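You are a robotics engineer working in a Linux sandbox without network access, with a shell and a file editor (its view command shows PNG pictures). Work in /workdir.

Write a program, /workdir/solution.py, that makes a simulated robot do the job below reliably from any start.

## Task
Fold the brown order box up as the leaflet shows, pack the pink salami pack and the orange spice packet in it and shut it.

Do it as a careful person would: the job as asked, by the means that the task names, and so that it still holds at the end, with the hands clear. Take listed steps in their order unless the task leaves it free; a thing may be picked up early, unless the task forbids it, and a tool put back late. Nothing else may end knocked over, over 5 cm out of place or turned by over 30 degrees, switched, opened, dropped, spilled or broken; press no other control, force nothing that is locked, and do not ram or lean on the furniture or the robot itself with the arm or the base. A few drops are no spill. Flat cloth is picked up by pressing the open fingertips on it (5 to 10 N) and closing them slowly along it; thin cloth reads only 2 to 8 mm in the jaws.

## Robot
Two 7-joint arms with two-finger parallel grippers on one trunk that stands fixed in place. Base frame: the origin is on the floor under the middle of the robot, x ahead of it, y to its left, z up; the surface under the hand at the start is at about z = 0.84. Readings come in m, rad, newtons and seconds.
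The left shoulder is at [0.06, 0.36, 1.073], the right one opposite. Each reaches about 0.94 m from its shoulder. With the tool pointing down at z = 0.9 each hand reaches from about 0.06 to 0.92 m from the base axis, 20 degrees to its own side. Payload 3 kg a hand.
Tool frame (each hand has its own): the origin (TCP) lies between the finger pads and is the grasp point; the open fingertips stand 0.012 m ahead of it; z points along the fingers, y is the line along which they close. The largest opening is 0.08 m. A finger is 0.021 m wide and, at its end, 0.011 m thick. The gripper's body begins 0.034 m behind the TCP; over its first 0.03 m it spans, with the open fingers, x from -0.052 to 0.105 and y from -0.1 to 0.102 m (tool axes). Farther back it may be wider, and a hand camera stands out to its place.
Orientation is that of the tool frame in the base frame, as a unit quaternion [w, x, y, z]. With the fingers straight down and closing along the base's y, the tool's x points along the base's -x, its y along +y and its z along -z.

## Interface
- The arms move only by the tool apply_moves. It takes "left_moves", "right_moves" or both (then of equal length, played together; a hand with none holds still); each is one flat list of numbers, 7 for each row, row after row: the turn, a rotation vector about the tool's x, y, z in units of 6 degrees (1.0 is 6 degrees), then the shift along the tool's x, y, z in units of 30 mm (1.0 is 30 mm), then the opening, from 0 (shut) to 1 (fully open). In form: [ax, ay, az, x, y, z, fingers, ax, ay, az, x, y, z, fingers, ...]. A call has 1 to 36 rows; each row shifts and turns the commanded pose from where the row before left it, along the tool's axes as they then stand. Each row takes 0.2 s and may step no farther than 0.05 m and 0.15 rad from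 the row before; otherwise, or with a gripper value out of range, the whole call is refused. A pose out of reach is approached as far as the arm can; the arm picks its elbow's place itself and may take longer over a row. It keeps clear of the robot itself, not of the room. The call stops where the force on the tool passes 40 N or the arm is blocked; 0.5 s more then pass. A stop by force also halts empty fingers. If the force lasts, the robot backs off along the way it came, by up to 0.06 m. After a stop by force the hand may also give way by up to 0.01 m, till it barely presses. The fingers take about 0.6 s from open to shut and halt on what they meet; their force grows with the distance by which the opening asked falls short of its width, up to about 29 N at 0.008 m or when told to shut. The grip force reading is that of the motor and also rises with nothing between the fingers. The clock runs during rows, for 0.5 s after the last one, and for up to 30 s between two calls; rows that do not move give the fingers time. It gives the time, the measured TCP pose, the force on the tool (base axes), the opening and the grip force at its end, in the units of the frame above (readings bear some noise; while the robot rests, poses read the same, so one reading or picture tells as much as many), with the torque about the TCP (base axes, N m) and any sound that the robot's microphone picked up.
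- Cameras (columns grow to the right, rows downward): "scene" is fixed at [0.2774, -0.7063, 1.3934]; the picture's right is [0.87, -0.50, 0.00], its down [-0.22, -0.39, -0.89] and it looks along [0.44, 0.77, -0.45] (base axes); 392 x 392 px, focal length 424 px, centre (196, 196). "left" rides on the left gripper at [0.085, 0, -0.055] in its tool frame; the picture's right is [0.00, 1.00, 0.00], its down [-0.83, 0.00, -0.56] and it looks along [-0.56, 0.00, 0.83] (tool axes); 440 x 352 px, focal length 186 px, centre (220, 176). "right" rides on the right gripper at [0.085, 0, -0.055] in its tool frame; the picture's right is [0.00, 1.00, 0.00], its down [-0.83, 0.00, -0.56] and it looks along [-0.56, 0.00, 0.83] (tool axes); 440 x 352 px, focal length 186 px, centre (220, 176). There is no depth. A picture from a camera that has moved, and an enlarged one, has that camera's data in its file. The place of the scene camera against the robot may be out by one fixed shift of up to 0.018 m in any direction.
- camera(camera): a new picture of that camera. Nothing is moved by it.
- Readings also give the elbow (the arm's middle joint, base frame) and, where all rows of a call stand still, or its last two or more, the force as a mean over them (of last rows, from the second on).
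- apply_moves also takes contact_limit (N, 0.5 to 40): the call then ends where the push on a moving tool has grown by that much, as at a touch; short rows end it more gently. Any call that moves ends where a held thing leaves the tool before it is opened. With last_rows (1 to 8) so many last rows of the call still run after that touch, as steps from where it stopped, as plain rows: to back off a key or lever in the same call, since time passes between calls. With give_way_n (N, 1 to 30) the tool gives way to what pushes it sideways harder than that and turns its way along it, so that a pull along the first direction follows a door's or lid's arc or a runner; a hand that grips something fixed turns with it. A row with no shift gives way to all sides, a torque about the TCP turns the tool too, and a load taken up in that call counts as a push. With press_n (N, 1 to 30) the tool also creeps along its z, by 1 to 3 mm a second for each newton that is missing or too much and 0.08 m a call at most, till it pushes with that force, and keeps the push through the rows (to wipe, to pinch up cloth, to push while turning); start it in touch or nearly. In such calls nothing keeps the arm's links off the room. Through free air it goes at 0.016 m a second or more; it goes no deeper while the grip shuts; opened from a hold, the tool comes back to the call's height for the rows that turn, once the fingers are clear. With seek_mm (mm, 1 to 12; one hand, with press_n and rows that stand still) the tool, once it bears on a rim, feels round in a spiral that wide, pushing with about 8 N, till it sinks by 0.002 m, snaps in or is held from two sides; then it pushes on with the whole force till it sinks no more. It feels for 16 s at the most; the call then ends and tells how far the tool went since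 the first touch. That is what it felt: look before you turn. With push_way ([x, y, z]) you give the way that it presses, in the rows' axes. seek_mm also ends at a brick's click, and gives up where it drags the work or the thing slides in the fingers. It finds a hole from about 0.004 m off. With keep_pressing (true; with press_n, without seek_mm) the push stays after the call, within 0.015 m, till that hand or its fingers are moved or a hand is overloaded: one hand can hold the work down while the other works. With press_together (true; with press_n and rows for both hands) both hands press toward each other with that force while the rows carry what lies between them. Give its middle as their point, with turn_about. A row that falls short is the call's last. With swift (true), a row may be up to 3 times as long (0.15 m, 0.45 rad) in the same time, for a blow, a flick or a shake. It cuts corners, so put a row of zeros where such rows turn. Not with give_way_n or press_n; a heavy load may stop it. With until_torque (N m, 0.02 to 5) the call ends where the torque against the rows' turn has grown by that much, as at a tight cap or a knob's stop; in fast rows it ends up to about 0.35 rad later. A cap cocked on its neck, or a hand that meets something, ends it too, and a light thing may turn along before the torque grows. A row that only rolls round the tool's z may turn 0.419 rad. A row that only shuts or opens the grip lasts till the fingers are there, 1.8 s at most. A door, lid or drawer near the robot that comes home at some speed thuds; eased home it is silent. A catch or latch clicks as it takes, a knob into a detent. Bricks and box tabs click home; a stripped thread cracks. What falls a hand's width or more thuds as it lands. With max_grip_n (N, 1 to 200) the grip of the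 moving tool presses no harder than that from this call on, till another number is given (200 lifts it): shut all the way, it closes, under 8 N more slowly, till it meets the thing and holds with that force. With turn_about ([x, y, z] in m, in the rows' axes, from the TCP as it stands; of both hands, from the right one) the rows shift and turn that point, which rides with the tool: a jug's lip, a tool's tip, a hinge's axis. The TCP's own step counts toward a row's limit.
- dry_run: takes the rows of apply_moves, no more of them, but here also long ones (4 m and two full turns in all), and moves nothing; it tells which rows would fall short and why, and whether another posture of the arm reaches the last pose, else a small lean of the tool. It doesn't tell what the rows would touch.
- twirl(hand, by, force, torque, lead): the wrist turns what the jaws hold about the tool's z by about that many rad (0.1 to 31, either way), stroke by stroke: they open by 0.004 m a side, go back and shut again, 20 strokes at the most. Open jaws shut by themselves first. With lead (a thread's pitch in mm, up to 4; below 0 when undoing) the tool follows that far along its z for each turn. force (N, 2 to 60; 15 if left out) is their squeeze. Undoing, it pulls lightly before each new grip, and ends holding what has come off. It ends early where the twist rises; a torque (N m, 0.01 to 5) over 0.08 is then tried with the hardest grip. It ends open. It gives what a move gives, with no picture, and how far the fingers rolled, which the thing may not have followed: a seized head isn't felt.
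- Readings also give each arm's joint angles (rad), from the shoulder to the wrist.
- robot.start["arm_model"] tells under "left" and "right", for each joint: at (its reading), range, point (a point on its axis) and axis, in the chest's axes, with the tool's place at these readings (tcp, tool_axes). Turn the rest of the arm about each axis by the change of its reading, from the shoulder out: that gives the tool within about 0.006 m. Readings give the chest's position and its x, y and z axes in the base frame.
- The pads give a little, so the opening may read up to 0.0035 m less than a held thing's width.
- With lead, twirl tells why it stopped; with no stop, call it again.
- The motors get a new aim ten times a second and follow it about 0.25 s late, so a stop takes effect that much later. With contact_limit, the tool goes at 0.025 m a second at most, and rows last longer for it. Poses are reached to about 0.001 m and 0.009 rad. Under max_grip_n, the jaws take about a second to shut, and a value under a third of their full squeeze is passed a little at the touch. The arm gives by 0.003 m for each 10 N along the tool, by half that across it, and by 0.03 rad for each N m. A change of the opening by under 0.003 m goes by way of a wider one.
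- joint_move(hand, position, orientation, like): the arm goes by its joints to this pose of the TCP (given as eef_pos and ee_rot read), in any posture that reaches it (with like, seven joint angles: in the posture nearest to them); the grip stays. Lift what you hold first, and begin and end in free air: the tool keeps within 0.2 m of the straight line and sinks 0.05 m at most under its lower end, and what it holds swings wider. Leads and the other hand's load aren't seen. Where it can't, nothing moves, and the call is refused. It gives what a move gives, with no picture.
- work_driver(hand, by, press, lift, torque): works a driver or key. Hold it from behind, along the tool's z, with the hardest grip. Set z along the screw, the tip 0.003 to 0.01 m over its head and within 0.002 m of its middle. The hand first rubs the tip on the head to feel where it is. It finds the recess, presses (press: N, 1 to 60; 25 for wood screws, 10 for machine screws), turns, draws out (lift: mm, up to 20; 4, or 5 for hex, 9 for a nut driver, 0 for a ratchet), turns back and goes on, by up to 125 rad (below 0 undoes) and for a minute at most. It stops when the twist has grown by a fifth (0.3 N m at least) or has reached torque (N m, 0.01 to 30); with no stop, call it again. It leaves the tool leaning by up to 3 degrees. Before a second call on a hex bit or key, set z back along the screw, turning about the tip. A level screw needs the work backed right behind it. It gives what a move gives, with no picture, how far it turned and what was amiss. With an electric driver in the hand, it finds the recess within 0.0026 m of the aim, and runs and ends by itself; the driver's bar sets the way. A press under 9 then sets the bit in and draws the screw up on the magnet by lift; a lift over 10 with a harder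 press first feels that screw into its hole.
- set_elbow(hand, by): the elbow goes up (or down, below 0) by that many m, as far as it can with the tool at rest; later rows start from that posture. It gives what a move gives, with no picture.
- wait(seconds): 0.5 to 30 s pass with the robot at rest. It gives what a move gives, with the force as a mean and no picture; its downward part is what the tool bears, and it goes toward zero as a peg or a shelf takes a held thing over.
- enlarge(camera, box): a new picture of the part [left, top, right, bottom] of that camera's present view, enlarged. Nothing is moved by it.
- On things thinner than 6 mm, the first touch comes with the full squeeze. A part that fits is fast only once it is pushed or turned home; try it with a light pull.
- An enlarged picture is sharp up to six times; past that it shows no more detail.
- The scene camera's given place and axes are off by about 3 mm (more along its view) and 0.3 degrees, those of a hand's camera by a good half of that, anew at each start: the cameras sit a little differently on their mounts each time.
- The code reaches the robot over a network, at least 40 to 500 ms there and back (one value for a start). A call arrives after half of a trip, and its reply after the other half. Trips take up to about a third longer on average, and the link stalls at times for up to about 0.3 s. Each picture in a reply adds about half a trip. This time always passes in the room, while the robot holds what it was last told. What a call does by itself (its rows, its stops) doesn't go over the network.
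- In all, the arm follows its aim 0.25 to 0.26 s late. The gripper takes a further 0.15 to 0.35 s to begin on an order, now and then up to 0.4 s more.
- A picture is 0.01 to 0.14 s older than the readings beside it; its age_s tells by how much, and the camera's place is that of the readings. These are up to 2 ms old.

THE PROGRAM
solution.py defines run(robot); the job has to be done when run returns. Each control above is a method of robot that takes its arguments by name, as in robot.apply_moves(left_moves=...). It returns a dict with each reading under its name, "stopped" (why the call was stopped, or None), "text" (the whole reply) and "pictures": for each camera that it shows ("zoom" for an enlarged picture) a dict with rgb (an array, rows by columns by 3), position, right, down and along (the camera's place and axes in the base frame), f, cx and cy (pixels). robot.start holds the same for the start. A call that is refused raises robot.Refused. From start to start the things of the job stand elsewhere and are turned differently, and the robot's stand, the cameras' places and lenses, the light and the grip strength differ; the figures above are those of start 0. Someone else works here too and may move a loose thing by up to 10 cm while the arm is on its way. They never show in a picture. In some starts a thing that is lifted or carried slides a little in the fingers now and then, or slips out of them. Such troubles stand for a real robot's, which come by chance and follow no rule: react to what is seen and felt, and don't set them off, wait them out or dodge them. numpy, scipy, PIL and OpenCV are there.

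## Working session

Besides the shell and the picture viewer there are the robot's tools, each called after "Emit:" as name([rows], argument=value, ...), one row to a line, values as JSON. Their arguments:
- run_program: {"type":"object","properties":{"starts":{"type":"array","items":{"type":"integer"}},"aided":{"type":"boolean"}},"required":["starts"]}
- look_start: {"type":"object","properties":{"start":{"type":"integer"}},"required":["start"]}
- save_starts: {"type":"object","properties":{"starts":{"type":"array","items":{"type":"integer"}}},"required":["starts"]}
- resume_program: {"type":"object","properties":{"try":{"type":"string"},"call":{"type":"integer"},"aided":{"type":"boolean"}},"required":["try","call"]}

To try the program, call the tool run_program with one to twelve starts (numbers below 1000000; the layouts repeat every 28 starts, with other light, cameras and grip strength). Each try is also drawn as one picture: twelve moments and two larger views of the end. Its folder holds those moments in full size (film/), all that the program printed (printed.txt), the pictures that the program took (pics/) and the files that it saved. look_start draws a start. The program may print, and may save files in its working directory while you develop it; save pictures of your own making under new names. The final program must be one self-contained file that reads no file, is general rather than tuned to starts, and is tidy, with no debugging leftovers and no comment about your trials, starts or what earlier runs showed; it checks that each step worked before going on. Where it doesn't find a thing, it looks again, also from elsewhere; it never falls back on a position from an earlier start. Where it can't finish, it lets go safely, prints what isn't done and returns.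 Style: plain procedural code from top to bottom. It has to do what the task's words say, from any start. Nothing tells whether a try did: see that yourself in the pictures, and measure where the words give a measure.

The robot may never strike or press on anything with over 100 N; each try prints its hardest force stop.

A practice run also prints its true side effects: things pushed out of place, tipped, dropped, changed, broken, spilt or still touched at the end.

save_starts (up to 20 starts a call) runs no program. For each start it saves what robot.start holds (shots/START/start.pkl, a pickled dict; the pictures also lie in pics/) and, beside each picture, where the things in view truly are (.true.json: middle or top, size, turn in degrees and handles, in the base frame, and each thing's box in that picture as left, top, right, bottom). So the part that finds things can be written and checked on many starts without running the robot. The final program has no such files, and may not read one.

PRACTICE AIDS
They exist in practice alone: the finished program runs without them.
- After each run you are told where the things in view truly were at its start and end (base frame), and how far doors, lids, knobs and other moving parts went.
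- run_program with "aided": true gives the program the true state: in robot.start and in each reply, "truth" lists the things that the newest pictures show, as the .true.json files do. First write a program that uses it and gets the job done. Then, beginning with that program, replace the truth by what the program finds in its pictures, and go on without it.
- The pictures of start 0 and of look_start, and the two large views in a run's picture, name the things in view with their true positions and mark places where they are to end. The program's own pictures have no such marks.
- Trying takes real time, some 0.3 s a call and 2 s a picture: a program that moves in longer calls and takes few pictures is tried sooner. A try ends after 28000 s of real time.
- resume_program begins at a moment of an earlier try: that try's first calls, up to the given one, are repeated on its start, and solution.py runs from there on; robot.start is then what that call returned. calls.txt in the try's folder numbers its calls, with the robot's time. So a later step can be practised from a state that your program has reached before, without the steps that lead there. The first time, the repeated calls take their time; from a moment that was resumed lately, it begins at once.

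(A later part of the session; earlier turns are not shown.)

```bash
cd /workdir; cat dev/p5_lid.py
```

```text
# ---------------------------------------------------------------- the lid's flaps

def lid_point(elevation, u, radius, inward=0):
    """A point of the lid's plane for a lid that rises at `elevation` from straight back."""
    return lid_hinge(state['back wall']) + rot_x(elevation) @ [u, radius, inward]


def fold_wing(robot, side):
    """Raise the lid by its wing, pinch the wing and turn it in, then smooth it down onto the lid."""
    def under(u, v, z, opening=80):
        return put([side * u, v, z], tool(90 - 90 * side, 45), opening, (0, -side * opening / 2, 12))

    def pinched(elevation, angle, opening=0):
        axes = rot_x(elevation) @ rot_y(-side * angle)
        point = lid_point(elevation, side * 77, 53) + axes @ [side * 37, 0, 0]
        return put(point, axes @ rot_x(-90) @ tool(90 - 90 * side, 52), opening, (0, 0, 0))

    def smoothing(elevation, angle, distance, opening=56):
        point = lid_point(elevation, side * 77, 48) + rot_x(elevation) @ rot_y(-side * angle) @ [side * distance, 0, -1.5]
        return put(point, rot_y(side * 22) @ tool(-90 + side * 12, 15), opening, (0, -side * opening / 2, 12))

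    low = lid_point(lid_elevation(), 0, 67) - 30 * UP
    high = lid_hinge(state['back wall']) + [0, 18, 44]
    move(robot, side, under(170, low[1], low[2] + 90), under(150, low[1], low[2] + 10), step=40)
    move(robot, side, under(112, *low[1:]), step=15)
    move(robot, side, *[under(112 - 8 * t, low[1] + (high[1] - low[1]) * t, low[2] + (high[2] - low[2]) * sin(90 * t), 80 - 48 * t)
                        for t in np.linspace(0, 1, 9)[1:]])
    move(robot, side, pinched(72, 0, 24), step=10)
    pinch(robot, side, 'wing')
    move(robot, side, *[pinched(np.interp(t, (0, 0.4, 1), (72, 48, 55)), 90 * t) for t in np.linspace(0, 1, 17)[1:]], swing=8)
    grip(robot, side, 12)
    move(robot, side, smoothing(48, 90, 30, 24), smoothing(40, 105, 32), smoothing(28, 125, 36), step=6)
    move(robot, side, smoothing(15, 145, 40), smoothing(7, 163, 41), step=6, slack=40)
    move(robot, side, smoothing(12, 150, 38), smoothing(25, 120, 35), smoothing(32, 85, 35), step=4)
    move(robot, side, smoothing(35, 75, 40), smoothing(35, 80, 80))
    move(robot, side, shifted(side, [side * 80, -30, 80]))


def fold_tuck(robot):
    """Raise the lid, pinch the tuck and fold it in while the lid goes back again."""
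    axes = tool(180, 20)

    def behind(elevation, radius, opening=80, gap=0):
        return put(lid_point(elevation, -30, radius) + [0, gap + 1.5, 0], axes, opening, (0, opening / 2, 0))

    def pinched(elevation, angle, opening=0):
        point = lid_point(elevation, -30, 89.7) + rot_x(elevation + angle) @ [0, 44, 0]
        return put(point, rot_x(elevation + angle - 90) @ axes, opening, (0, 0, 0))

    now = lid_elevation()
    move(robot, LEFT, behind(now + 22, 200), behind(now + 4, 172), behind(now - 6, 144, gap=10), step=40)
    move(robot, LEFT, *[behind(e, np.interp(e, (now, 80), (138, 132)), np.interp(e, (45, 80), (80, 24)))
                        for e in np.linspace(now - 6, 78, 11)])
    move(robot, LEFT, pinched(78, 3, 24), step=10)
    pinch(robot, LEFT, 'tuck')
    move(robot, LEFT, *[pinched(78 - 73 * t, 3 + 107 * t) for t in np.linspace(0, 1, 16)[1:]])
    move(robot, LEFT, *[pinched(5 + 25 * t, 110 - 50 * t) for t in np.linspace(0, 1, 11)[1:]])
    grip(robot, LEFT, 30)
    move(robot, LEFT, backed_off(aim[LEFT], 50))


def check_wing(robot, side, hands):
    """From its own side, all that shows of a wing's angle is whether it is past about 50 degrees."""
    look(robot, hands, {('wing', side): 92})
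    require(state['wing', side] > 45, f'the {NAME[side]} wing does not stay folded')
    state['wing', side] = 92
    done.add(('wing', side))


def prepare_right_wing(robot):
    take_side_wall(robot, LEFT)
    look(robot, [RIGHT])
    if state['wing', RIGHT] < 45:
        fold_wing(robot, RIGHT)
    release(robot, LEFT, 24)
    check_wing(robot, RIGHT, BOTH)


def prepare_left_wing(robot):
    take_side_wall(robot, RIGHT)
    look(robot, [LEFT])
    if state['wing', LEFT] < 45:
        fold_wing(robot, LEFT)
    check_wing(robot, LEFT, [LEFT])


def prepare_tuck(robot):
    take_side_wall(robot, RIGHT)
    if state['tuck'] < 35:
        fold_tuck(robot)
    if slanting():
        go_near(robot, LEFT, watch_pose(LEFT))
        ease_off(robot, RIGHT)
        carry(robot, RIGHT, work_place(240, LEFT))
    release(robot, RIGHT, 24)
    look(robot, BOTH, {'tuck': 55})
    require(state['tuck'] > 35, 'the tuck does not stay folded')


# ---------------------------------------------------------------- packing

def grasp_pose(middle, direction, height, opening, offset=0j):
    """A hand across a packet, leaning so that the finger on the side of the tray's rim is the higher one."""
    axes = tool(direction)
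    outward = (middle - rot_z(scene['bearing'])[:2, :2] @ scene['tray']) @ axes[:2, 1]
    place = np.array([*middle, scene['height'] + height]) + rot_z(direction) @ [offset.real, offset.imag, 0]
    return place, axes @ rot_x(np.clip(-outward / 4, -5, 5)), opening


def grasp_offset(name, found):
    """How far along and across a packet the hand must be from its middle for the fingers to miss the other one."""
    (length, width), (middle, direction) = PACKETS[name], found[name]
    offsets = np.array([along + across * 1j for along in np.linspace(-length / 2, length / 2, 23) for across in (-4, 0, 4)])
    fingers = [along + side * (width / 2 + 19) * 1j for along in (-11, 0, 11) for side in BOTH]
    fingers = complex(*middle) + unit(direction) * (offsets[:, None] + fingers)
    room = np.full(len(offsets), 3.)
    for other in found.keys() - {name}:
        local = (fingers - complex(*found[other][0])) * unit(-found[other][1])
        gaps = np.maximum(abs(local.real) - PACKETS[other][0] / 2, abs(local.imag) - PACKETS[other][1] / 2)
        room = np.minimum(room, gaps.min(1))
    return offsets[np.argmax(room - 0.03 * abs(offsets.real) - 0.2 * abs(offsets.imag))]


def pick_up(robot, hand, name):
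    """Grasp a packet; gives how far from its middle it is held."""
    width = PACKETS[name][1]
    found = search_packet(robot, hand, name)
    for _ in range(4):
        scene[name] = found[name][0]
        move(robot, hand, grasp_pose(*found[name], PACKET_TOP + 100, 80), step=40)
        closer = find_packets(take_view(robot, hand))
        found.update(closer if name in closer else search_packet(robot, hand, name))
        if np.linalg.norm(found[name][0] - scene[name]) < 10:
            break
    offset = grasp_offset(name, found)
    high, near, down = (grasp_pose(*found[name], PACKET_TOP + rise, width + 14, offset) for rise in (100, 22, 2))
    move(robot, hand, high, near, step=20)
    move(robot, hand, down, contact_limit=10)
    require(reading[hand]['place'][2] < down[0][2] + 5, f'the fingers did not get down beside the {name}')
    grip(robot, hand, 0, max_grip_n=25)
    require(abs(reading[hand]['opening'] - width) < 7, f'the {NAME[hand]} hand did not get hold of the {name}')
    return offset.real


def lies_in_box(robot, hand, name, top):
    """Whether a packet is seen lying in the box, with its top that high."""
    view = take_view(robot, hand, view_pose(box_origin(), state['yaw'] + 90 - 90 * hand, 30, 330))
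    patches = (to_box(unproject(view, pixels, top)) for pixels in blobs(view[name], 200))
    return any(np.all(np.abs(points[:, :2]) < [88, 52]) for points in patches)


def pack(robot, name, floor):
    """Lay a packet lengthwise into the box, on what lies `floor` above the counter there."""
    hand, width = LEFT if slanting() else RIGHT, PACKETS[name][1]
    if hand == LEFT:
        park(robot, RIGHT)
    if (name, 'lifted') in done and lies_in_box(robot, hand, name, floor + 18):
        return
    offset = hand * np.clip(pick_up(robot, hand, name), -42, 42)
    done.add((name, 'lifted'))
    move(robot, hand, backed_off(aim[hand], 0, 85), step=15)
    if hand == RIGHT:
        look(robot, [LEFT])
    middle = (state['front wall'] - state['back wall']) / 2 + 4
    axes = rot_x(7) @ tool(90 - 90 * hand)
    move(robot, hand, put([190, -15, 95], axes), put([offset, middle - 8, 95], axes), step=20)
    require(reading[hand]['opening'] > width - 7, f'the {name} slipped out of the hand')
    move(robot, hand, put([offset, middle, 46], axes), step=8)
    grip(robot, hand, width + 6, max_grip_n=200)
    move(robot, hand, backed_off(aim[hand], 60), step=15)
    require(lies_in_box(robot, hand, name, floor + 18), f'the {name} does not lie in the box')


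def pack_salami(robot):
    pack(robot, 'salami pack', 3)


def pack_spice(robot):
    pack(robot, 'spice packet', 21)


# ---------------------------------------------------------------- shutting

def hold_wall_top(robot):
    """Hold the box down with the right fingertips, clear of the lid and of the other arm."""
    def fingers(u, z):
        return put([u, -6, z], tool(0, 40), 56, (3, 0, 12))

    move(robot, RIGHT, fingers(150, 130), fingers(90, 80), step=40)
    move(robot, RIGHT, fingers(90, 66), step=10)
    bear_down(robot, RIGHT, 30)


def leave_wall_top(robot):
    ease_off(robot, RIGHT)
    move(robot, RIGHT, shifted(RIGHT, [0, 0, 12]), shifted(RIGHT, [70, 0, 90]))


def tuck_point(back_wall, elevation, angle, distance):
    """A point on the outer face of the tuck, at a distance from its crease."""
    return (lid_hinge(back_wall) + rot_x(elevation) @ [-30, 89.7, 0]
            + rot_x(elevation + angle) @ [0, distance, -CARD / 2])


def push_lid_over(robot):
    """Push the lid over with the far finger, which only ever slides outward on the tuck, since inward it would jam."""
    wall, now, tuck = min(state['back wall'], 85), lid_elevation(), state['tuck']

    def finger(elevation, gap=0, rise=0):
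        point = tuck_point(wall, elevation, tuck + 6, np.interp(elevation - now, (0, 30, 110), (18, 26, 32)))
        return put(point + [0, gap, rise], tool(180, 10), 80, (9, 40, 12))

    gap = 14 + max(0, 36 * cos(now + tuck))
    move(robot, LEFT, finger(now, gap, 70), step=40)
    move(robot, LEFT, finger(now, gap), step=20)
    for first, last in ((now, (now + 125) / 2), ((now + 125) / 2, 125), (125, 162), (162, 105)):
        move(robot, LEFT, *[finger(elevation) for elevation in np.linspace(first, last, int(abs(last - first) / 4) + 2)])
    move(robot, LEFT, finger(105, 0, 40))


def bring_lid_over(robot):
    """Fold the lid forward, far enough that it stays there."""
    look(robot, BOTH)
    if lid_elevation() < 105:
        hold_wall_top(robot)
        push_lid_over(robot)
        leave_wall_top(robot)
        look(robot, BOTH, {'lid': 38, 'tuck': 48})
    require(lid_elevation() > 105, 'the lid does not stay forward')


def guide_tuck_in(robot):
    """Bend the tuck under with the near finger, and lower it behind the front wall."""
    def finger(*stage, gap=0):
        point = tuck_point(*stage) + rot_x(stage[1] + stage[2]) @ [0, 0, -gap]
        return put(point, rot_x(6) @ tool(180, 10), 80, (9, -40, 12))

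    wall, now, tuck = state['back wall'], lid_elevation(), state['tuck']
    move(robot, LEFT, backed_off(finger(wall, now, tuck, 38, gap=40), 30), finger(wall, now, tuck, 38, gap=12), step=30)
    move(robot, LEFT, finger(wall, (now + 136) / 2, 75, 37), finger(wall, 136, 92, 36), finger(83, 136, 100, 36),
         finger(81, 138, 106, 35), step=5)
    move(robot, LEFT, finger(81, 146, 106, 35), finger(81, 152, 104, 34), finger(82, 156, 102, 32), step=4)


def lid_press_pose(elevation, radius, opening=80):
    """The far finger on the lid; once that is down, the near one stands before the front wall."""
    point = lid_hinge(82) + rot_x(elevation) @ [-30, radius, -CARD / 2]
    return put(point, rot_x(6) @ tool(180, 10), opening, (9, opening / 2, 12))


def sink_tuck(robot):
    """Draw the lid down with the far finger while the near one keeps the tuck behind the front wall."""
    start, end = aim[LEFT][0], lid_press_pose(160, 35, 62)
    for opening in (76.4, 72.8, 69.2, 65.6, 62):
        move(robot, LEFT, (end[0] + (start - end[0]) * (opening - 62) / 18, end[1], opening))
    move(robot, LEFT, *[lid_press_pose(160, 35, opening) for opening in (66, 71, 76, 80, 80, 80)])


def press_lid_down(robot):
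    """Press the lid shut, and squeeze: that draws the back wall upright and pushes the front wall upright."""
    move(robot, LEFT, *[lid_press_pose(160 + 18 * t, 35 + 3 * t) for t in np.linspace(0, 1, 6)], step=6)
    push_till_felt(robot, LEFT, 12, -UP)
    place, axes, _ = shifted(LEFT, [0, 2, 0])
    push(robot, LEFT, 12, -UP, *[(place, axes, opening) for opening in (74, 68, 62, 56, 50, 50, 50, 50)])
    move(robot, LEFT, shifted(LEFT, [0, -2, 8]), step=3)
    move(robot, LEFT, shifted(LEFT, [0, -4, 60]))


def shut_lid(robot):
    hold_wall_top(robot)
    if lid_elevation() < 143:
        guide_tuck_in(robot)
        sink_tuck(robot)
    else:
        move(robot, LEFT, backed_off(lid_press_pose(160, 35), 70), backed_off(lid_press_pose(160, 35), 20), step=40)
    press_lid_down(robot)
    leave_wall_top(robot)
    look(robot, BOTH, {'back wall': 88, 'lid': 92, 'tuck': 88}, height=110)
    require(lid_elevation() > 171, 'the lid does not stay shut')


# ---------------------------------------------------------------- the job

def let_go(robot):
    """Open both hands and take them clear, each to its own side; the one that holds the box down goes last."""
    for hand in sorted(BOTH, key=lambda hand: (hand in pressing, -reading[hand]['place'][2])):
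        try:
            ease_off(robot, hand)
            grip(robot, hand, min(80, reading[hand]['opening'] + 16), max_grip_n=200)
            place, axes, opening = backed_off(aim[hand], 50)
            aside = max(0, 200 - hand * (state['y'] - place[1]))
            clear = place + [0, -hand * aside, max(0, scene['height'] + 220 - place[2])]
            move(robot, hand, (place, axes, opening), (clear, axes, opening), step=20, slack=150)
        except (Failed, robot.Refused) as trouble:
            print(f'while letting go: {trouble}')


def attempt(robot, step):
    """Do a step; where it fails, let go, look again and try anew."""
    for tries in range(3):
        try:
            if tries and step not in (survey, lay_blank_ready):
                look(robot, BOTH)
            step(robot)
            return True
        except (Failed, robot.Refused) as trouble:
            print(f'{step.__name__}: {trouble}')
            let_go(robot)
    return False


STEPS = [survey, lay_blank_ready, calibrate, raise_back_wall, fold_front_wall, build_right_side, open_lid_wide,
         build_left_side, prepare_right_wing, prepare_left_wing, prepare_tuck, pack_salami, pack_spice,
         bring_lid_over, shut_lid]


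def begin(robot):
    note(robot.start)
    scene.update(height=840., bearing=0.)
    state.update(dict.fromkeys(CREASES, 0), x=0., y=0., yaw=0., blur=0.)
    state.update({('mount', hand, k): 0. for hand in BOTH for k in range(6)})
    for hand in BOTH:
        aim[hand] = (reading[hand]['place'], reading[hand]['axes'], 80)


def run(robot):
    begin(robot)
    for number, step in enumerate(STEPS):
        if not attempt(robot, step):
            print('Not done:', ', '.join(left.__name__.replace('_', ' ') for left in STEPS[number:]))
            return
    print('The box is folded, packed and shut.')
```

```bash
cd /workdir; cat dev/p1_model.py; cat dev/kin1.py; cat dev/build.py
```

```text
"""Fold the order box, pack the salami and the spice packet in it, and shut it.

Lengths are in mm, angles in degrees, forces in N. The box frame has its origin on the counter
under the middle of the box's base; u runs to the right, v toward the lid and z up. A hand pose
is (place, axes, opening) in the robot's base frame.
"""
import re
from contextlib import suppress

import cv2
import numpy as np
from scipy.spatial.transform import Rotation

LEFT, RIGHT = -1, 1
BOTH = (LEFT, RIGHT)
NAME = {LEFT: 'left', RIGHT: 'right'}
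SHOULDER = {LEFT: np.array([60., 360.]), RIGHT: np.array([60., -360.])}
SHOULDER_HEIGHT = 1073.
CAMERA_PLACE = np.array([85., 0., -55.])
UP = np.array([0., 0., 1.])
CARD = 3.0
NARROW = 4      # the opening of fingers that push as one
FLANK = 13      # how far their outer faces then are from the middle
PACKETS = {'salami pack': (110, 48), 'spice packet': (85, 46)}
PACKET_TOP = 21

# For pushing the flat blank, places in the plane are complex numbers.
BLANK_MIDDLE, BLANK_RADIUS = 50j, 120.      # of the blank's friction on the counter
PUSH_EDGES, PUSH_WAYS = np.array([(side * u + v * 1j, side * du + dv * 1j) for side in BOTH for u, v, du, dv in (
    (40, 251, 0, -1), (72, 215, -1, 0), (128, 160, -1, 0), (108, 179, -0.33, -0.94), (127.5, -72, -1, 0),
    (65, -107.5, 0, 1), (216, -24, -1, 0), (216, 24, -1, 0), (198, 42, 0, -1), (198, -42, 0, 1),
    (160, 44, 0, -1), (160, -44, 0, 1))]).T
PUSH_LENGTHS = np.array([0, 6, 12, 20, 30, 45, 60, 80, 100, 125, 150])

state = {}      # the box's place and crease angles, and the errors of the cameras' mounts
scene = {}      # the counter, the tray and the leaflet
reading = {}    # the robot's newest readings
aim = {}        # the pose that each hand was last told to take
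pressing = {}   # the force with which a hand keeps bearing down
sounds = []     # all that the microphone has heard
done = set()    # the parts of the job that have been checked


class Failed(Exception):
    """A step did not have the effect that it should."""


def require(condition, trouble):
    if not condition:
        raise Failed(trouble)


# ---------------------------------------------------------------- geometry

def cos(angle):
    return np.cos(np.radians(angle))


def sin(angle):
    return np.sin(np.radians(angle))


def unit(angle):
    return np.exp(1j * np.radians(angle))


def bearing(vector):
    return np.degrees(np.arctan2(vector[1], vector[0]))


def turned(spin):
    """The rotation matrix of a rotation vector."""
    return cv2.Rodrigues(np.radians(np.array(spin, float)))[0]


def rot_x(angle):
    return turned([angle, 0, 0])


def rot_y(angle):
    return turned([0, angle, 0])


def rot_z(angle):
    return turned([0, 0, angle])


def spin_between(axes, other_axes):
    return Rotation.from_matrix(axes.T @ other_axes).as_rotvec(degrees=True)


def tool(azimuth, lean=0):
    """Tool axes with the fingers down and the camera toward `azimuth`, leaning toward the camera."""
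    return rot_z(azimuth) @ np.diag([1., -1., -1.]) @ rot_y(-lean)


def box_origin():
    return np.array([state['x'], state['y'], scene['height']])


def to_box(point):
    return (point - box_origin()) @ rot_z(state['yaw'])


def put(point, axes, opening=NARROW, spot=(0, 0, 12)):
    """The pose that brings `spot` of the tool (the fingertips) to `point` of the box frame."""
    frame = rot_z(state['yaw'])
    return box_origin() + frame @ point - frame @ axes @ spot, frame @ axes, opening


def backed_off(pose, distance, rise=0):
    place, axes, opening = pose
    return place - distance * axes[:, 2] + rise * UP, axes, opening


def shifted(hand, shift):
    """The hand's present aim, shifted along the box's axes."""
    place, axes, opening = aim[hand]
    return place + rot_z(state['yaw']) @ shift, axes, opening


# ---------------------------------------------------------------- the box

def mirrored(half):
    return half + [(-u, v) for u, v in half[::-1]]


def make_panels():
    """For each panel of the blank: its parent, a point and the axis of its crease, and its outline."""
    ear = [(85, 49.5), (124, 49.5), (127.5, 53), (127.5, 88.5), (102, 103.5), (85, 104.5)]
    wing = [(77, 109), (90, 112), (100, 117), (110, 125), (120, 136), (128, 147), (128, 172), (77, 190)]
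    tuck = [(72, 197), (72, 229), (70.3, 237.4), (65.6, 244.6), (58.4, 249.3), (50, 251)]
    inner = [(156.1, 44), (216, 41.5), (216, 10), (219, 9), (219, -9), (216, -10), (216, -41.5), (156.1, -44)]
    panels = {
        'base': (None, (0, 0), (0, 0), mirrored([(88.3, -46.4), (88.3, 46.4)])),
        'front wall': ('base', (0, -46.4), (-1, 0), mirrored([(85, -46.4), (85, -107.5), (12, -107.5), (7, -100)])),
        'back wall': ('base', (0, 46.4), (1, 0), mirrored([(85, 46.4), (85, 107.3)])),
        'lid': ('back wall', (0, 107.3), (1, 0), mirrored([(77, 107.3), (77, 197)])),
        'tuck': ('lid', (0, 197), (1, 0), mirrored(tuck))}
    for side in BOTH:
        for name, parent, crease, outline in (
                ('front ear', 'front wall', 84.9, [(u, -v) for u, v in ear]),
                ('back ear', 'back wall', 84.9, ear),
                ('wing', 'lid', 77, wing),
                ('outer wall', 'base', 88.3, [(88.3, 48), (149.3, 48), (149.3, -48), (88.3, -48)]),
                ('wall top', ('outer wall', side), 149.3, [(149.3, 48), (156.1, 44), (156.1, -44), (149.3, -48)]),
                ('inner wall', ('wall top', side), 156.1, inner)):
            panels[name, side] = (parent, (side * crease, 0), (0, -side), [(side * u, v) for u, v in outline])
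    return panels


def make_rim():
    """Points along all panels' outlines: their panel's number, their place and the outline's direction."""
    numbers, places, directions = [], [], []
    for number, (_, _, _, outline) in enumerate(PANELS.values()):
        corners = np.c_[outline, np.zeros(len(outline))]
        for start, end in zip(corners, np.roll(corners, -1, 0)):
            length = np.linalg.norm(end - start)
            for along in np.arange(2.5, length - 2, 4):
                numbers.append(number)
                places.append(start + (end - start) * along / length)
                directions.append((end - start) / length)
    return np.array(numbers), np.array(places), np.array(directions)


PANELS = make_panels()
CREASES = [name for name in PANELS if name != 'base']
RIM_PANEL, RIM_PLACE, RIM_DIRECTION = make_rim()


def panel_frames(guess):
    """For each panel the rotation and the shift that take points of the flat blank into the base frame."""
    frames = {'base': (rot_z(guess['yaw']), np.array([guess['x'], guess['y'], scene['height']]))}
    for name in CREASES:
        parent, crease, axis, _ = PANELS[name]
        axes, origin = frames[parent]
        fold = turned(guess[name] * np.array([*axis, 0]))
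        pivot = np.array([*crease, CARD / 2])
        frames[name] = (axes @ fold, origin + axes @ (pivot - fold @ pivot))
    return frames


def card_point(name, u, v):
    """Where a point of a panel now is, in the box frame."""
    axes, origin = panel_frames(state)[name]
    return to_box(origin + axes @ [u, v, CARD / 2])


def lid_elevation():
    """The angle at which the lid rises from straight back: 90 when upright, 180 when shut."""
    return state['back wall'] + state['lid']


def lid_hinge(back_wall):
    return np.array([0, 46.4 + 61 * cos(back_wall), 1.5 + 61 * sin(back_wall)])


"""offline check for the slanting counter"""
exec(open('/workdir/dev/two.py').read())
import traceback,os
Q={}; REP={}
LEAF=(781,44); TRAY=np.array([624,-251]); B=45; F45=rot_z(B)
def where():
    f=[s for s in traceback.extract_stack() if s.name not in ('move','grip','push','where','goto','sink_to','swing_to','push_till_felt','<module>','go_near','take_view','look','<listcomp>','bear_down','ease_off','pinch','lift_edge')]
    return f[-1].name if f else '?'
def leaf(P):
    p=P[:,:3]@F45; z=p[:,2]-840
    dx=(LEAF[0]+0.35*np.clip(z,0,275)-p[:,0])*0.94; dy=p[:,1]-LEAF[1]
    d=np.c_[dx,dy,z-275]; return (np.where(d.max(1)>0,np.linalg.norm(np.maximum(d,0),axis=1),d.max(1))-P[:,3]).min()
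def tray(P):
    p=P[:,:3]@F45; return (np.maximum(np.abs(p[:,:2]-TRAY).max(1)-85,p[:,2]-840-22)-P[:,3]).min()
def column(P):
    d=np.hypot(P[:,0]-60,P[:,1]-360); return (np.hypot(d,np.maximum(0,P[:,2]-1073))-75-P[:,3]).min()
def goto(hand,pose,free=False):
    q,e=arm.ik(NAME[hand],pose[0]/1000,pose[1],Q[hand],25)
    if e>2e-3:
        for q0 in ([0,0.6,0.3*hand,1.3,0,1.2,q[6]],[-0.3*hand,1.0,0.9*hand,1.3,-0.8*hand,0.9,q[6]],[0.5*hand,0,0,2.6,0,2,q[6]]):
            q2,e2=arm.ik(NAME[hand],pose[0]/1000,pose[1],q0,60)
            if e2<e-1e-3: q,e=q2,e2
    Q[hand]=q
    r=REP.setdefault((STEP,where(),NAME[hand][0]+('*' if free else '')),dict(err=0,j4=9,j4x=0,j6=9,j7=9,gap=(999,'',''),leaf=999,cleaf=999,tray=999,col=999))
    lim=arm.AM[NAME[hand]]['range'][6]
    r['err']=max(r['err'],e*1000); r['j4']=min(r['j4'],q[3]); r['j4x']=max(r['j4x'],q[3]); r['j6']=min(r['j6'],q[5]); r['gap']=min(r['gap'],gap(Q[LEFT],Q[RIGHT])); r['j7']=min(r['j7'],q[6]-lim[0],lim[1]-q[6])
    P,N=cloud(NAME[hand],q); c=np.arange(0,len(RIM_PANEL),3); C=np.c_[rim_points(state,c,RIM_PLACE[c]),np.zeros(len(c))]
    r['leaf']=min(r['leaf'],leaf(P)); r['cleaf']=min(r['cleaf'],leaf(C)); r['tray']=min(r['tray'],tray(P),tray(C)); r['col']=min(r['col'],column(P[[n not in('4.0','5.0') for n in N]]))
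    if where() in os.environ.get('V','').split(','): print(STEP,NAME[hand][0],np.round(to_box(pose[0]+12*pose[1][:,2])),np.round(q,1),'e%.0f'%(e*1000),gap(Q[LEFT],Q[RIGHT]),'leaf %.0f col %.0f'%(leaf(P),column(P[[n not in('4.0','5.0') for n in N]])))
    reading[hand].update(place=pose[0].copy(),axes=pose[1],opening=pose[2],joints=q)
def move(robot,hand,*poses,slack=12,**k):
    for pose in poses:
        a=aim[hand]; spin=spin_between(a[1],pose[1]); n=int(np.ceil(max(1,np.linalg.norm(pose[0]-a[0])/50,np.linalg.norm(spin)/15)))
        for t in np.linspace(0,1,n+1)[1:]: goto(hand,(a[0]+(pose[0]-a[0])*t,a[1]@turned(spin*t),pose[2]),slack>50)
        aim[hand]=pose
    reading[hand]['force']=np.zeros(3)
    return 'contact_limit' in k and 0
def swing_to(robot,hand,pose,posture):
    Q[hand]=arm.ik(NAME[hand],pose[0]/1000,pose[1],posture,80)[0]; goto(hand,pose); aim[hand]=pose
def push_till_felt(robot,hand,force,way,**k): reading[hand]['force']=-force*(rot_z(state['yaw'])@way)+3*UP
def resync(hand): pass
def sink_to(robot,hand,pose): move(robot,hand,pose)
def require(c,t): pass
def take_view(robot,hand,pose=None):
    if pose is not None: go_near(robot,hand,pose)
def fit_box(views,expected):
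    state.update(expected)
    if STEP=='prepare_right_wing' and expected: state['lid']=-40
    if STEP=='prepare_left_wing' and expected: state['lid']=-40
    if STEP=='prepare_tuck': state['lid']=-40
PK={'salami pack':(np.array([594.,234]),144),'spice packet':(np.array([650.,294]),135)}
def find_packets(view): return dict(PK)
def lies_in_box(robot,hand,name,top): take_view(robot,hand,view_pose(box_origin(), state['yaw']+90-90*hand, 30, 330)); return True
def fit_edges(*a): pass
def covered(v): return 1
class R: Refused=KeyError
scene.update(edge=503,tray=TRAY*1.,leaflet=np.array([780,float(os.environ.get('LY',55))]),bearing=B)
for n in PACKETS: scene[n]=PK[n][0]
state.update(dict.fromkeys(CREASES,0)); state.update(zip(('x','y','yaw'),ready_place())); print('ready',np.round(ready_place()),'work',*[np.round(work_place(240,w)) for w in (None,LEFT,RIGHT)])
for h in BOTH:
    Q[h]=np.array(arm.AM[NAME[h]]['at']); p,Rr,_,_=arm.fk(NAME[h],Q[h]); aim[h]=(p*1000,Rr,80); reading[h]=dict(place=p*1000,axes=Rr,opening=80,force=np.zeros(3),joints=Q[h])
STEP='start'; park(R,RIGHT); park(R,LEFT)
for step in STEPS[2:]:
    STEP=step.__name__; step(R)
for k,r in REP.items():
    f='*' in k[2]; bad=[t for t,c in (('err %.0f'%r['err'],r['err']>(30 if f else 2)),('j4 %.2f'%r['j4'],r['j4']<0.8 and not f),('j4 %.2f'%r['j4x'],r['j4x']>2.9),('j6 %.2f'%r['j6'],r['j6']<0.12),('j7 %.2f'%r['j7'],r['j7']<0.15),(f"gap {r['gap']}",r['gap'][0]<35),*[(f'{n} {r[n]:.0f}',r[n]<20) for n in('leaf','cleaf','tray','col')]) if c]
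    if bad: print(*k,'|',', '.join(bad))
"""build.py [final] [trace] [joints] [noretry] [stop=STEP] [resume=RUN:STEP]"""
import sys, glob, pickle, base64, zlib, py_compile
A=sys.argv[1:]; opt=dict(a.split('=') for a in A if '=' in a)
src='\n'.join(open(f).read().rstrip('\n')+'\n\n' for f in sorted(glob.glob('/workdir/dev/p[0-9]_*.py'))).rstrip('\n')+'\n'
if 'final' not in A:
    res=None
    if 'resume' in opt:
        r,step=opt['resume'].split(':'); d=glob.glob(f'/workdir/runs/{r}*')[0]
        raw=open(f'{d}/at_{step}.pkl','rb').read(); res=(step,base64.b64encode(zlib.compress(raw)).decode())
        print('resume',d.split('/')[-1],'call',pickle.loads(raw)['n'])
    src+=f"\nTRACE={'trace' in A}; JOINTS={'joints' in A}; NO_RETRY={'noretry' in A}; STOP_AT={opt.get('stop')!r}; RESUME={res!r}\n"+open('/workdir/dev/hook.py').read()
    if 'extra' in opt: src+=open('/workdir/dev/'+opt['extra']).read()
open('/workdir/solution.py','w').write(src); py_compile.compile('/workdir/solution.py',doraise=True)
```

```bash
cd /workdir; ls runs | tail -20; cat dev/sec.sh dev/sum.sh; head -c 6000 runs/075_start57/log.txt
```

```text
072_start46
072_start64
072_start79
073_start107
073_start47
073_start48
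073_start52
073_start53
073_start55
073_start62
073_start65
073_start67
073_start71
073_start77
073_start92
074_start1
075_start1
075_start29
075_start57
075_start85
# sec.sh RUN START FROM TO [q] : log lines of calls FROM..TO (joints only with q)
awk -v a=$3 -v b=$4 '{ if ($1 ~ /^[0-9]+$/) n=$1+0; if (n>=a && n<=b) print }' /workdir/runs/$(printf %03d $1)_start$2/log.txt | sed -E "s/the force on the tool passed its limit/FORCE/; s/\(the readings are from after the stop\)//; s/; the commanded pose.*//; s/ cov[0-9.]+ mis/ m/; s/ [0-9.]+s \|\|/ ||/; s/ \| box -?0,-?0,-?0$//; $([ -z "$5" ] && echo 's/ q[-0-9.,]+ / /')" | cut -c1-210
# sum.sh RUN : summary of each start of a run
for d in /workdir/runs/$(printf %03d $1)_*; do echo "#### $(basename $d)"; grep -E "^==|PRINT|!!|REFUSED|Error|FIT${2}" $d/log.txt | sed -E 's/ q[-0-9.,]+ / /; s/ cov[0-9.]+ mis/ m/; s/ [0-9.]+s \|\|/ ||/' | cut -c1-${3:-200}; done
== survey call 0 t=0 real 0s
 3 go_near:574 L -531,-124,334.2 F-0,-0,-1 w80.3 q-0.1,-0.1,0.3,1.9,0.0,1.3,0.2 | 
 5 go_near:574 L -574,-119,334.5 F0,-0,0 w80.3 q1.8,-0.3,-1.3,1.8,-0.3,1.4,0.5 |  !! ['left OOR: row 2 (row 2: the arm would meet the other arm; short by 0.018 m and 0.0 rad)', 'stopped in row 3 (right hand): the force on the tool passed its limit at 45 N (the readings are from after the stop) (hand on the other arm); the commanded pose is now th']
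 6 go_near:574 L -603,-117,337.2 F35,-11,7 w80.3 q1.9,-0.3,-1.4,1.8,-0.2,1.4,0.6 |  !! ['left OOR: row 3 (row 3: the arm would meet the other arm; short by 0.018 m and 0.0 rad)']
 7 go_near:574 L -286,-137,352.4 F1,0,-0 w80.3 q1.2,-0.7,-1.1,1.9,-0.7,1.6,0.2 | 
 8 swing_to:512 L -286,-137,353.0 F0,0,0 w80.3 q-0.2,-0.2,-0.0,2.0,-0.1,1.4,-0.3 | 
 10 go_near:574 L -70,76,332.6 F-1,0,-1 w80.3 q-0.4,-0.7,-0.4,2.4,-0.2,1.4,-0.7 | 
 13 go_near:574 R 917,-788,287.8 F1,0,-0 w79.9 q0.1,-0.5,-0.4,2.4,-0.2,1.3,-0.2 | 
 14 go_near:574 L -48,8,315.1 F1,0,-0 w80.3 q-0.5,-0.6,-0.5,2.4,-0.3,1.4,-0.9 | 
 FIT1 l 251,674,-40.8  cov0.96 mis0.08 0.2s || err 0.2,0.2,0.2 
 17 feel_counter_top:647 L -30,1,14.3 F-1,-0,-0 w3.8 q-0.3,-0.1,-0.8,2.8,-0.2,0.4,-1.0 | 
 18 feel_counter_top:648 L -30,1,3.0 F0,-1,3 w4.3 q-0.3,-0.0,-0.8,2.8,-0.1,0.4,-1.0 | 
 19 feel_counter_top:648 L -31,1,3.1 F0,-2,5 w4.3 q-0.3,-0.0,-0.8,2.8,-0.1,0.4,-1.0 | 
 20 feel_counter_top:650 L -31,1,100.5 F0,-0,-0 w4.0 q-0.5,-0.4,-0.7,2.8,-0.4,0.8,-0.8 | 
 21 feel_counter_edge:658 L 351,-247,14.7 F-1,0,0 w4.0 q1.1,-0.3,-1.0,3.0,-0.7,0.5,1.4 | 
 22 feel_counter_edge:659 L 351,-247,-9.7 F-1,-1,0 w4.0 q1.2,-0.2,-1.0,3.0,-0.6,0.3,1.3 | 
 23 feel_counter_edge:660 L 366,-186,-9.6 F2,-2,-1 w3.3 q1.4,-0.1,-1.3,2.9,-0.3,0.3,1.0 | 
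 24 feel_counter_edge:661 L 366,-186,-10.2 F-1,-5,3 w3.7 q1.4,-0.1,-1.3,2.9,-0.3,0.3,1.0 | 
 25 feel_counter_edge:663 L 359,-207,190.7 F0,0,0 w3.7 q1.0,-0.8,-0.7,2.7,-0.5,1.2,1.3 | 
 26 go_near:574 L 237,0,288.4 F0,-0,0 w80.0 q0.9,-1.0,-0.9,2.3,-0.8,1.6,0.3 | 
 27 swing_to:512 L 236,0,288.8 F1,0,-1 w80.0 q-0.4,-0.5,-0.0,2.4,0.0,1.2,-0.4 | 
 28 feel_counter_edge:658 R 444,-282,15.9 F1,0,-0 w4.3 q0.7,0.5,0.3,1.9,-0.2,0.7,0.7 | 
 29 feel_counter_edge:659 R 447,-281,-9.3 F0,-0,0 w4.3 q0.7,0.6,0.3,1.9,-0.2,0.7,0.7 | 
 30 feel_counter_edge:660 R 489,-198,-8.0 F-0,-2,2 w4.2 q0.7,0.8,0.2,1.5,-0.2,0.9,0.6 | 
 31 feel_counter_edge:661 R 488,-198,-8.8 F-0,-5,2 w3.6 q0.7,0.8,0.2,1.5,-0.2,0.9,0.6 | 
 32 feel_counter_edge:663 R 478,-218,192.1 F0,1,0 w4.2 q0.7,0.5,0.3,1.5,-0.1,1.2,0.6 | 
 33 go_near:574 R 523,-167,273.4 F0,-0,0 w80.0 q0.7,0.6,0.3,1.2,-0.2,1.3,0.2 | 
 34 swing_to:512 R 524,-169,274.7 F1,-0,0 w80.0 q0.8,0.5,0.0,1.2,-0.0,1.3,0.1 | 
 36 go_near:574 R 728,-555,288.1 F0,1,0 w80.0 q0.6,-0.5,-0.2,2.4,-0.1,1.2,-0.3 | 
  scene {'height': 840.1, 'bearing': 43.7, 'salami pack': [593.5, 231.3], 'spice packet': [647.8, 289.3], 'edge': 505.2, 'tray': [628.5, -240.6], 'leaflet': [777.6, 87.8]} mount [0.0, 0.0, 0.0, 0.0, 0.0, 0.0, 0.0, 0.0, 0.0, 0.0, 0.0, 0.0] blur 0.00
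== lay_blank_ready call 36 t=76.6 real 81s
 37 go_near:574 L -6,-13,315.3 F0,0,-0 w80.0 q-0.8,-0.7,-0.2,2.4,-0.1,1.3,-0.1 | 
 38 swing_to:512 L -6,-13,315.7 F-1,1,0 w80.0 q-1.0,-0.7,-0.0,2.4,-0.0,1.3,-0.3 | 
 FIT2 l 251,674,-40.8  cov0.96 mis0.15 0.2s || err 0.6,0.1,0.2 
 41 push_blank:821 L 198,64,6.5 F0,0,-1 w4.5 q-0.8,0.1,0.3,2.6,-0.1,0.4,0.3 | 
 42 push_blank:822 L 198,63,3.3 F0,-0,0 w4.5 q-0.8,0.1,0.3,2.6,-0.1,0.4,0.3 | 
 43 push_blank:822 L 197,62,1.5 F1,-0,0 w4.5 q-0.8,0.1,0.3,2.6,-0.1,0.4,0.3 | 
 44 push_blank:823 L 184,-37,39.5 F1,0,0 w4.5 q-0.8,-0.2,0.3,2.9,0.2,0.5,0.1 | 
 45 go_near:574 L 16,-11,314.5 F-0,1,0 w80.2 q-1.0,-0.8,-0.1,2.5,-0.0,1.4,-0.3 | 
 46 swing_to:512 L 17,-11,315.0 F0,-0,-0 w80.2 q-1.1,-0.7,0.0,2.5,0.0,1.4,-0.3 | 
 FIT3 l 216,670,-60.7  cov0.96 mis0.14 0.6s || err 0.9,0.5,0.3 
 49 push_blank:821 L -242,-24,8.9 F0,-1,0 w4.2 q-1.2,0.3,-0.3,2.4,0.1,0.5,-0.9 | 
 50 push_blank:822 L -242,-24,3.0 F0,-1,1 w4.2 q-1.3,0.3,-0.3,2.4,0.2,0.5,-0.9 | 
 51 push_blank:822 L -242,-23,1.7 F-1,-0,-0 w4.2 q-1.2,0.3,-0.3,2.4,0.2,0.5,-0.9 | 
 52 push_blank:823 L -60,-110,40.0 F-1,1,-1 w4.2 q-1.3,-0.4,-0.2,3.0,-0.2,0.5,-0.6 | 
 53 go_near:574 L -20,-10,317.1 F-1,0,0 w80.3 q-1.0,-0.8,0.2,2.5,0.1,1.4,-0.1 | 
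 54 swing_to:512 L -21,-10,317.2 F-0,1,0 w80.3 q-0.8,-0.8,0.0,2.5,0.0,1.4,0.0 | 
 FIT4 l 311,569,-32.6  cov0.95 mis0.16 0.2s || err 0.6,-0.3,0.4 
 57 push_blank:821 L -118,203,8.0 F0,-1,1 w4.8 q-0.8,0.3,-0.2,2.4,0.1,0.5,-0.3 | 
 58 push_blank:822 L -115,203,2.4 F-0,-1,-0 w4.8 q-0.8,0.3,-0.2,2.3,0.1,0.5,-0.4 | 
 59 push_blank:822 L -117,203,1.8 F0,0,-0 w4.8 q-0.8,0.3,-0.2,2.4,0.1,0.5,-0.3 | 
 60 push_blank:823 L -115,56,38.9 F-0,0,-1 w4.8 q-0.8,-0.2,-0.2,2.8,-0.1,0.5,-0.2 | 
 61 go_near:574 L -37,1,315.9 F-0,-0,0 w80.3 q-0.6,-1.0,0.1,2.6,0.1,1.5,0.2 | 
 62 swing_to:512 L -38,-0,315.7 F-0,0,-1 w80.3 q-0.4,-1.0,-0.0,2.6,-0.0,1.5,0.3 | 
 FIT5 l 320,455,-12.6  cov0.96 mis0.17 0.1s || err -0.1,0.2,0.4 
 65 push_blank:821 L 198,-69,8.5 F-1,-0,0 w3.7 q-0.3,0.1,0.3,2.6,-0.1,0.4,0.8 | 
 66 push_blank:822 L 198,-67,2.2 F0,-0,0 w3.7 q-0.3,0.1,0.3,2.6,-0.1,0.4,0.9 | 
 67 push_blank:822 L 198,-68,1.8 F-0,-1,0 w3.7 q-0.3,0.1,0.3,2.6,-0.1,0.4,0.9 | 
 68 push_blank:823 L 212,-19,38.9 F0,-0,-1 w3.7 q-0.4,0.1,0.3,2.5,-0.0,0.6,0.7 | 
 69 go_near:574 L -44,3,315.8 F1,-0,-0 w79.5 q-0.5,-1.0,0.0,2.6,-0.0,1.5,0.3 | 
 FIT6 l 330,471,-4.3  cov0.96 mis0.18 0.2s || err 0.4,0.2,-0.3 
 72 push_blank:821 L -155,158,6.7 F-0,-1,0 w5.1 q-0.7,-0.2,-0.6,3.0,-0.4,0.4,-0.1 | 
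 73 push_blank:822 L -155,161,3.3 F0,-1,1 w5.1 q-0.7,-0.2,-0.6,3.0,-0.4,0.3,-0.1 | 
 74 push_blank:822 L -155,160,1.7 F-0,-1,0 w5.1 q-0.7,-0.2,-0.6,3.0,-0.4,0.4,-0.1 | 
 75 push_blank:823 L -130,172,40.7 F-1,-1,-1 w5.1 q-0.6,-0.3,-0.5,2.9,-0.3,0.5,-0.1 | 
 76 go_near:574 L -39,1,314.8 F1,-1,-0 w80.0 q-0.4,-1.0,-0.0,2.6,-0.0,1.5,0.3 | 
 FIT7 l 340,469,-9.0  cov0.96 mis0.18 0.2s || err 0.5,0.1,0.0 
== calibrate call 78 t=172.2 real 232s
 79 go_near:574 L -164,240,288.8 F1,1,-1 w80.0 q-
```

```bash
cd /workdir; sed -n '/== calibrate/,$p' runs/075_start1/log.txt | sed -E "s/the force on the tool passed its limit/FORCE/; s/\(the readings are from after the stop\)//; s/; the commanded pose.*//; s/ cov[0-9.]+ mis/ m/; s/ [0-9.]+s \|\|/ ||/" | cut -c1-230 | head -60; ls runs/075_start1 runs/075_start1/film; ls shots | head -40
```

```text
== calibrate call 53 t=135.0 real 187s
 54 go_near:574 L -151,254,285.3 F1,-0,-1 w79.7 q-0.6,-0.6,-0.5,2.4,-0.3,1.3,-0.2 | 
 55 go_near:574 R -25,-111,288.3 F1,-0,1 w79.8 q1.1,0.5,0.2,1.3,-0.1,1.1,-0.1 | 
 56 swing_to:512 R -25,-111,288.1 F-0,-1,0 w79.8 q1.0,0.5,0.3,1.3,-0.1,1.1,-0.1 | 
 58 go_near:574 R 38,-145,286.2 F-1,-0,-1 w79.8 q0.8,0.6,0.4,1.2,-0.0,1.3,-0.9 | 
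 59 swing_to:512 R 39,-144,286.8 F1,0,1 w79.8 q0.9,0.5,0.3,1.2,0.1,1.3,-1.0 | 
 61 go_near:574 R 39,-179,287.3 F0,-1,-0 w79.8 q0.8,0.6,0.4,1.1,0.1,1.5,-1.7 | 
 62 swing_to:512 R 39,-179,287.3 F-1,-0,-1 w79.8 q0.9,0.6,0.2,1.1,0.2,1.5,-1.7 | 
 64 go_near:574 R 165,-670,288.1 F-1,1,-1 w79.8 q0.5,-0.5,-0.1,2.4,-0.1,1.2,-0.4 | 
 65 go_near:574 L 5,-10,270.6 F-1,0,-0 w79.7 q-0.6,-0.9,0.3,2.7,0.1,1.3,1.1 | 
 67 go_near:574 L -52,21,269.9 F0,-0,0 w79.7 q-0.3,-1.1,-0.2,2.8,-0.1,1.3,0.0 | 
 69 go_near:574 L -48,86,269.6 F1,0,1 w79.7 q-0.0,-1.0,-0.5,2.6,-0.4,1.4,-1.0 | 
 71 go_near:574 L -161,91,349.9 F-0,-0,-1 w79.7 q-0.2,-1.3,-0.6,2.6,-0.3,1.6,-1.0 | 
  scene {'height': 839.8, 'bearing': 43.8, 'salami pack': [591.3, 232.6], 'spice packet': [645.4, 290.8], 'edge': 504.7, 'tray': [627.3, -239.5], 'leaflet': [779.6, 88.7]} mount [3.01, -1.09, 5.66, -0.1, -0.21, -0.25, -0.93, 1.77,
== raise_back_wall call 71 t=166.7 real 216s
 72 go_near:574 R 77,-145,228.3 F1,-0,1 w5.1 q0.9,0.6,0.2,1.2,-0.1,1.2,-0.3 | 
 73 swing_to:512 R 77,-144,228.3 F0,-1,1 w5.1 q1.0,0.6,0.1,1.3,0.0,1.1,-0.4 | 
 74 swing_to:512 R 61,-20,150.2 F-0,-0,2 w5.1 q0.7,1.3,1.2,0.8,-1.0,1.1,-0.1 | 
 75 hold_base:861 R -30,10,20.9 F0,1,-0 w5.1 q0.9,1.4,1.0,0.8,-1.1,0.9,0.1 | 
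 76 bear_down:536 R -30,11,7.1 F-1,-5,14 w5.1 q0.9,1.4,1.0,0.8,-1.1,0.8,0.1 | 
 77 bear_down:536 R -30,11,7.1 F-2,-6,24 w5.1 q0.9,1.4,1.0,0.8,-1.1,0.8,0.1 | 
 78 go_near:574 L -160,93,347.3 F0,-0,0 w79.7 q-0.2,-1.3,-0.6,2.5,-0.3,1.6,-1.0 | 
 FIT6 l 340,467,-5.8  m0.29 || err -0.9,-0.6,0.2 
 81 lift_lid_end:884 L -108,202,7.7 F1,0,-1 w4.8 q0.1,-0.1,-1.2,2.8,-0.3,0.4,-0.6 | 
 82 lift_lid_end:885 L -107,204,2.0 F0,-1,1 w4.8 q0.1,-0.1,-1.2,2.8,-0.2,0.4,-0.7 | 
 83 lift_lid_end:885 L -108,204,0.9 F-0,-0,0 w4.8 q0.1,-0.1,-1.2,2.8,-0.1,0.4,-0.7 | 
 84 lift_edge:867 L -105,195,0.8 F-2,3,-0 w3.9 q0.1,-0.1,-1.2,2.8,-0.2,0.4,-0.6 | 
 85 lift_edge:867 L -105,195,0.8 F-3,7,-0 w3.9 q0.1,-0.1,-1.2,2.8,-0.2,0.4,-0.6 | 
 86 lift_edge:870 L -105,191,33.9 F-1,7,0 w3.7 q-0.1,-0.3,-1.0,2.8,-0.5,0.5,-0.4 | 
 87 lift_edge:870 L -104,160,92.2 F-1,4,1 w4.2 q-0.3,-0.6,-0.8,2.9,-0.6,0.8,-0.3 | 
 88 lift_lid_end:888 L -114,219,78.2 F-0,-0,-1 w5.0 q-0.2,-0.4,-1.0,2.7,-0.5,0.7,-0.5 | 
 89 ease_off:542 R -29,9,7.3 F0,1,10 w5.1 q0.9,1.4,1.0,0.8,-1.1,0.8,0.1 | 
 90 fold_back_wall:912 R -31,8,26.0 F1,-1,1 w5.1 q0.9,1.4,1.0,0.8,-1.1,0.9,0.1 | 
 91 hold_base:861 R 34,6,30.7 F-0,-0,0 w5.1 q1.0,1.5,1.0,0.5,-0.9,1.0,-0.2 |  !! ['right OOR: row 4 (row 4: the arm is stretched; short by 0.009 m and 0.0 rad)']
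PRINT raise_back_wall: the right hand cannot reach its place
 92 ease_off:542 L -114,220,77.2 F-0,0,-0 w5.0 q-0.2,-0.4,-1.0,2.7,-0.5,0.7,-0.5 | 
 93 let_go:1581 L -114,220,77.2 F0,0,-0 w20.8 q-0.2,-0.4,-1.0,2.7,-0.5,0.7,-0.5 | 
 94 let_go:1585 L -115,220,209.7 F0,-1,0 w20.8 q-0.3,-0.7,-0.7,2.6,-0.5,1.1,-0.4 | 
 95 ease_off:542 R 34,6,30.7 F0,-0,-0 w5.1 q1.0,1.5,1.0,0.5,-0.9,1.0,-0.2 | 
 96 let_go:1581 R 34,6,30.8 F0,-0,0 w21.0 q1.0,1.5,1.0,0.5,-0.9,1.0,-0.2 | 
 97 let_go:1585 R 52,-190,209.6 F-1,-0,0 w21.0 q-0.0,0.8,1.3,1.8,-0.9,0.8,0.1 | 
 98 go_near:574 L -160,92,348.4 F1,0,0 w80.1 q-0.2,-1.3,-0.6,2.5,-0.3,1.6,-1.0 | 
 100 go_near:574 R 46,-230,347.9 F-1,-0,0 w79.9 q0.3,1.0,1.5,1.0,-0.7,1.9,-1.6 | 
 101 swing_to:512 R 48,-229,349.0 F1,1,-0 w79.9 q0.7,0.6,0.4,1.0,0.1,1.8,-1.9 | 
 FIT7 lr 339,464,-5.9  m0.09 || err -1.8,-1.9,0.1 BW-8
 104 go_near:574 R 79,-139,229.9 F0,-0,1 w4.0 q1.0,0.6,0.1,1.2,0.0,1.2,-0.4 | 
 105 swing_to:512 R 79,-139,229.6 F-1,1,0 w4.0 q1.0,0.6,0.1,1.2,0.0,1.1,-0.4 | 
 106 swing_to:512 R 60,-20,149.7 F-0,1,-0 w4.0 q0.7,1.2,1.1,0.8,-1.0,1.1,-0.0 | 
 107 hold_base:861 R -30,8,20.1 F0,1,0 w4.0 q0.8,1.4,1.1,0.8,-1.1,0.9,0.1 | 
 108 bear_down:536 R -29,8,7.2 F-1,-5,15 w4.0 q0.8,1.4,1.0,0.8,-1.1,0.9,0.1 | 
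 109 go_near:574 L -162,92,347.3 F0,0,0 w80.1 q-0.2,-1.3,-0.6,2.6,-0.3,1.6,-1.0 | 
 FIT8 l 343,465,-6.0  m0.29 || err 1.9,-1.4,-0.0 BW-8
 112 lift_lid_end:884 L -110,206,6.4 F1,1,1 w3.2 q0.2,-0.1,-1.2,2.8,-0.2,0.4,-0.6 | 
 113 lift_lid_end:885 L -108,204,2.8 F-3,7,0 w2.3 q0.2,-0.1,-1.2,2.8,-0.2,0.4,-0.6 | 
 114 lift_lid_end:885 L -108,205,1.5 F-4,5,0 w2.3 q0.2,-0.1,-1.3,2.8,-0.2,0.4,-0.7 | 
 115 lift_lid_end:885 L -108,204,0.6 F-4,7,1 w2.2 q0.2,-0.1,-1.3,2.8,-0.1,0.4,-0.7 | 
 116 lift_edge:867 L -107,204,0.6 F-4,7,1 w2.2 q0.2,-0.1,-1.3,2.8,-0.1,0.4,-0.7 | 
 117 lift_edge:870 L -106,198,32.8 F-0,2,-0 w2.5 q-0.0,-0.3,-1.1,2.8,-0.5,0.5,-0.4 | 
 118 lift_edge:870 L -102,156,87.4 F-0,1,-0 w3.3 q-0.2,-0.6,-0.8,2.9,-0.6,0.8,-0.3 | 
 119 lift_lid_end:888 L -114,220,76.6 F-0,-1,-0 w3.3 q-0.1,-0.4,-1.0,2.7,-0.5,0.7,-0.5 | 
runs/075_start1:
at_calibrate.pkl
at_lay_blank_ready.pkl
at_raise_back_wall.pkl
at_survey.pkl
calls.txt
film
film.png
fit001.pkl
fit002.pkl
fit003.pkl
fit004.pkl
fit005.pkl
fit006.pkl
fit007.pkl
fit008.pkl
fit009.pkl
fit010.pkl
log.txt
pics
printed.txt
solution.py

runs/075_start1/film:
00_0s.png
01_23s.png
02_44s.png
03_67s.png
04_91s.png
05_128s.png
06_144s.png
07_183s.png
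08_207s.png
09_245s.png
10_286s.png
11_335s.png
0
1
10
11
12
13
14
15
16
17
18
19
2
20
21
22
23
24
25
26
27
3
4
5
6
7
8
9
```

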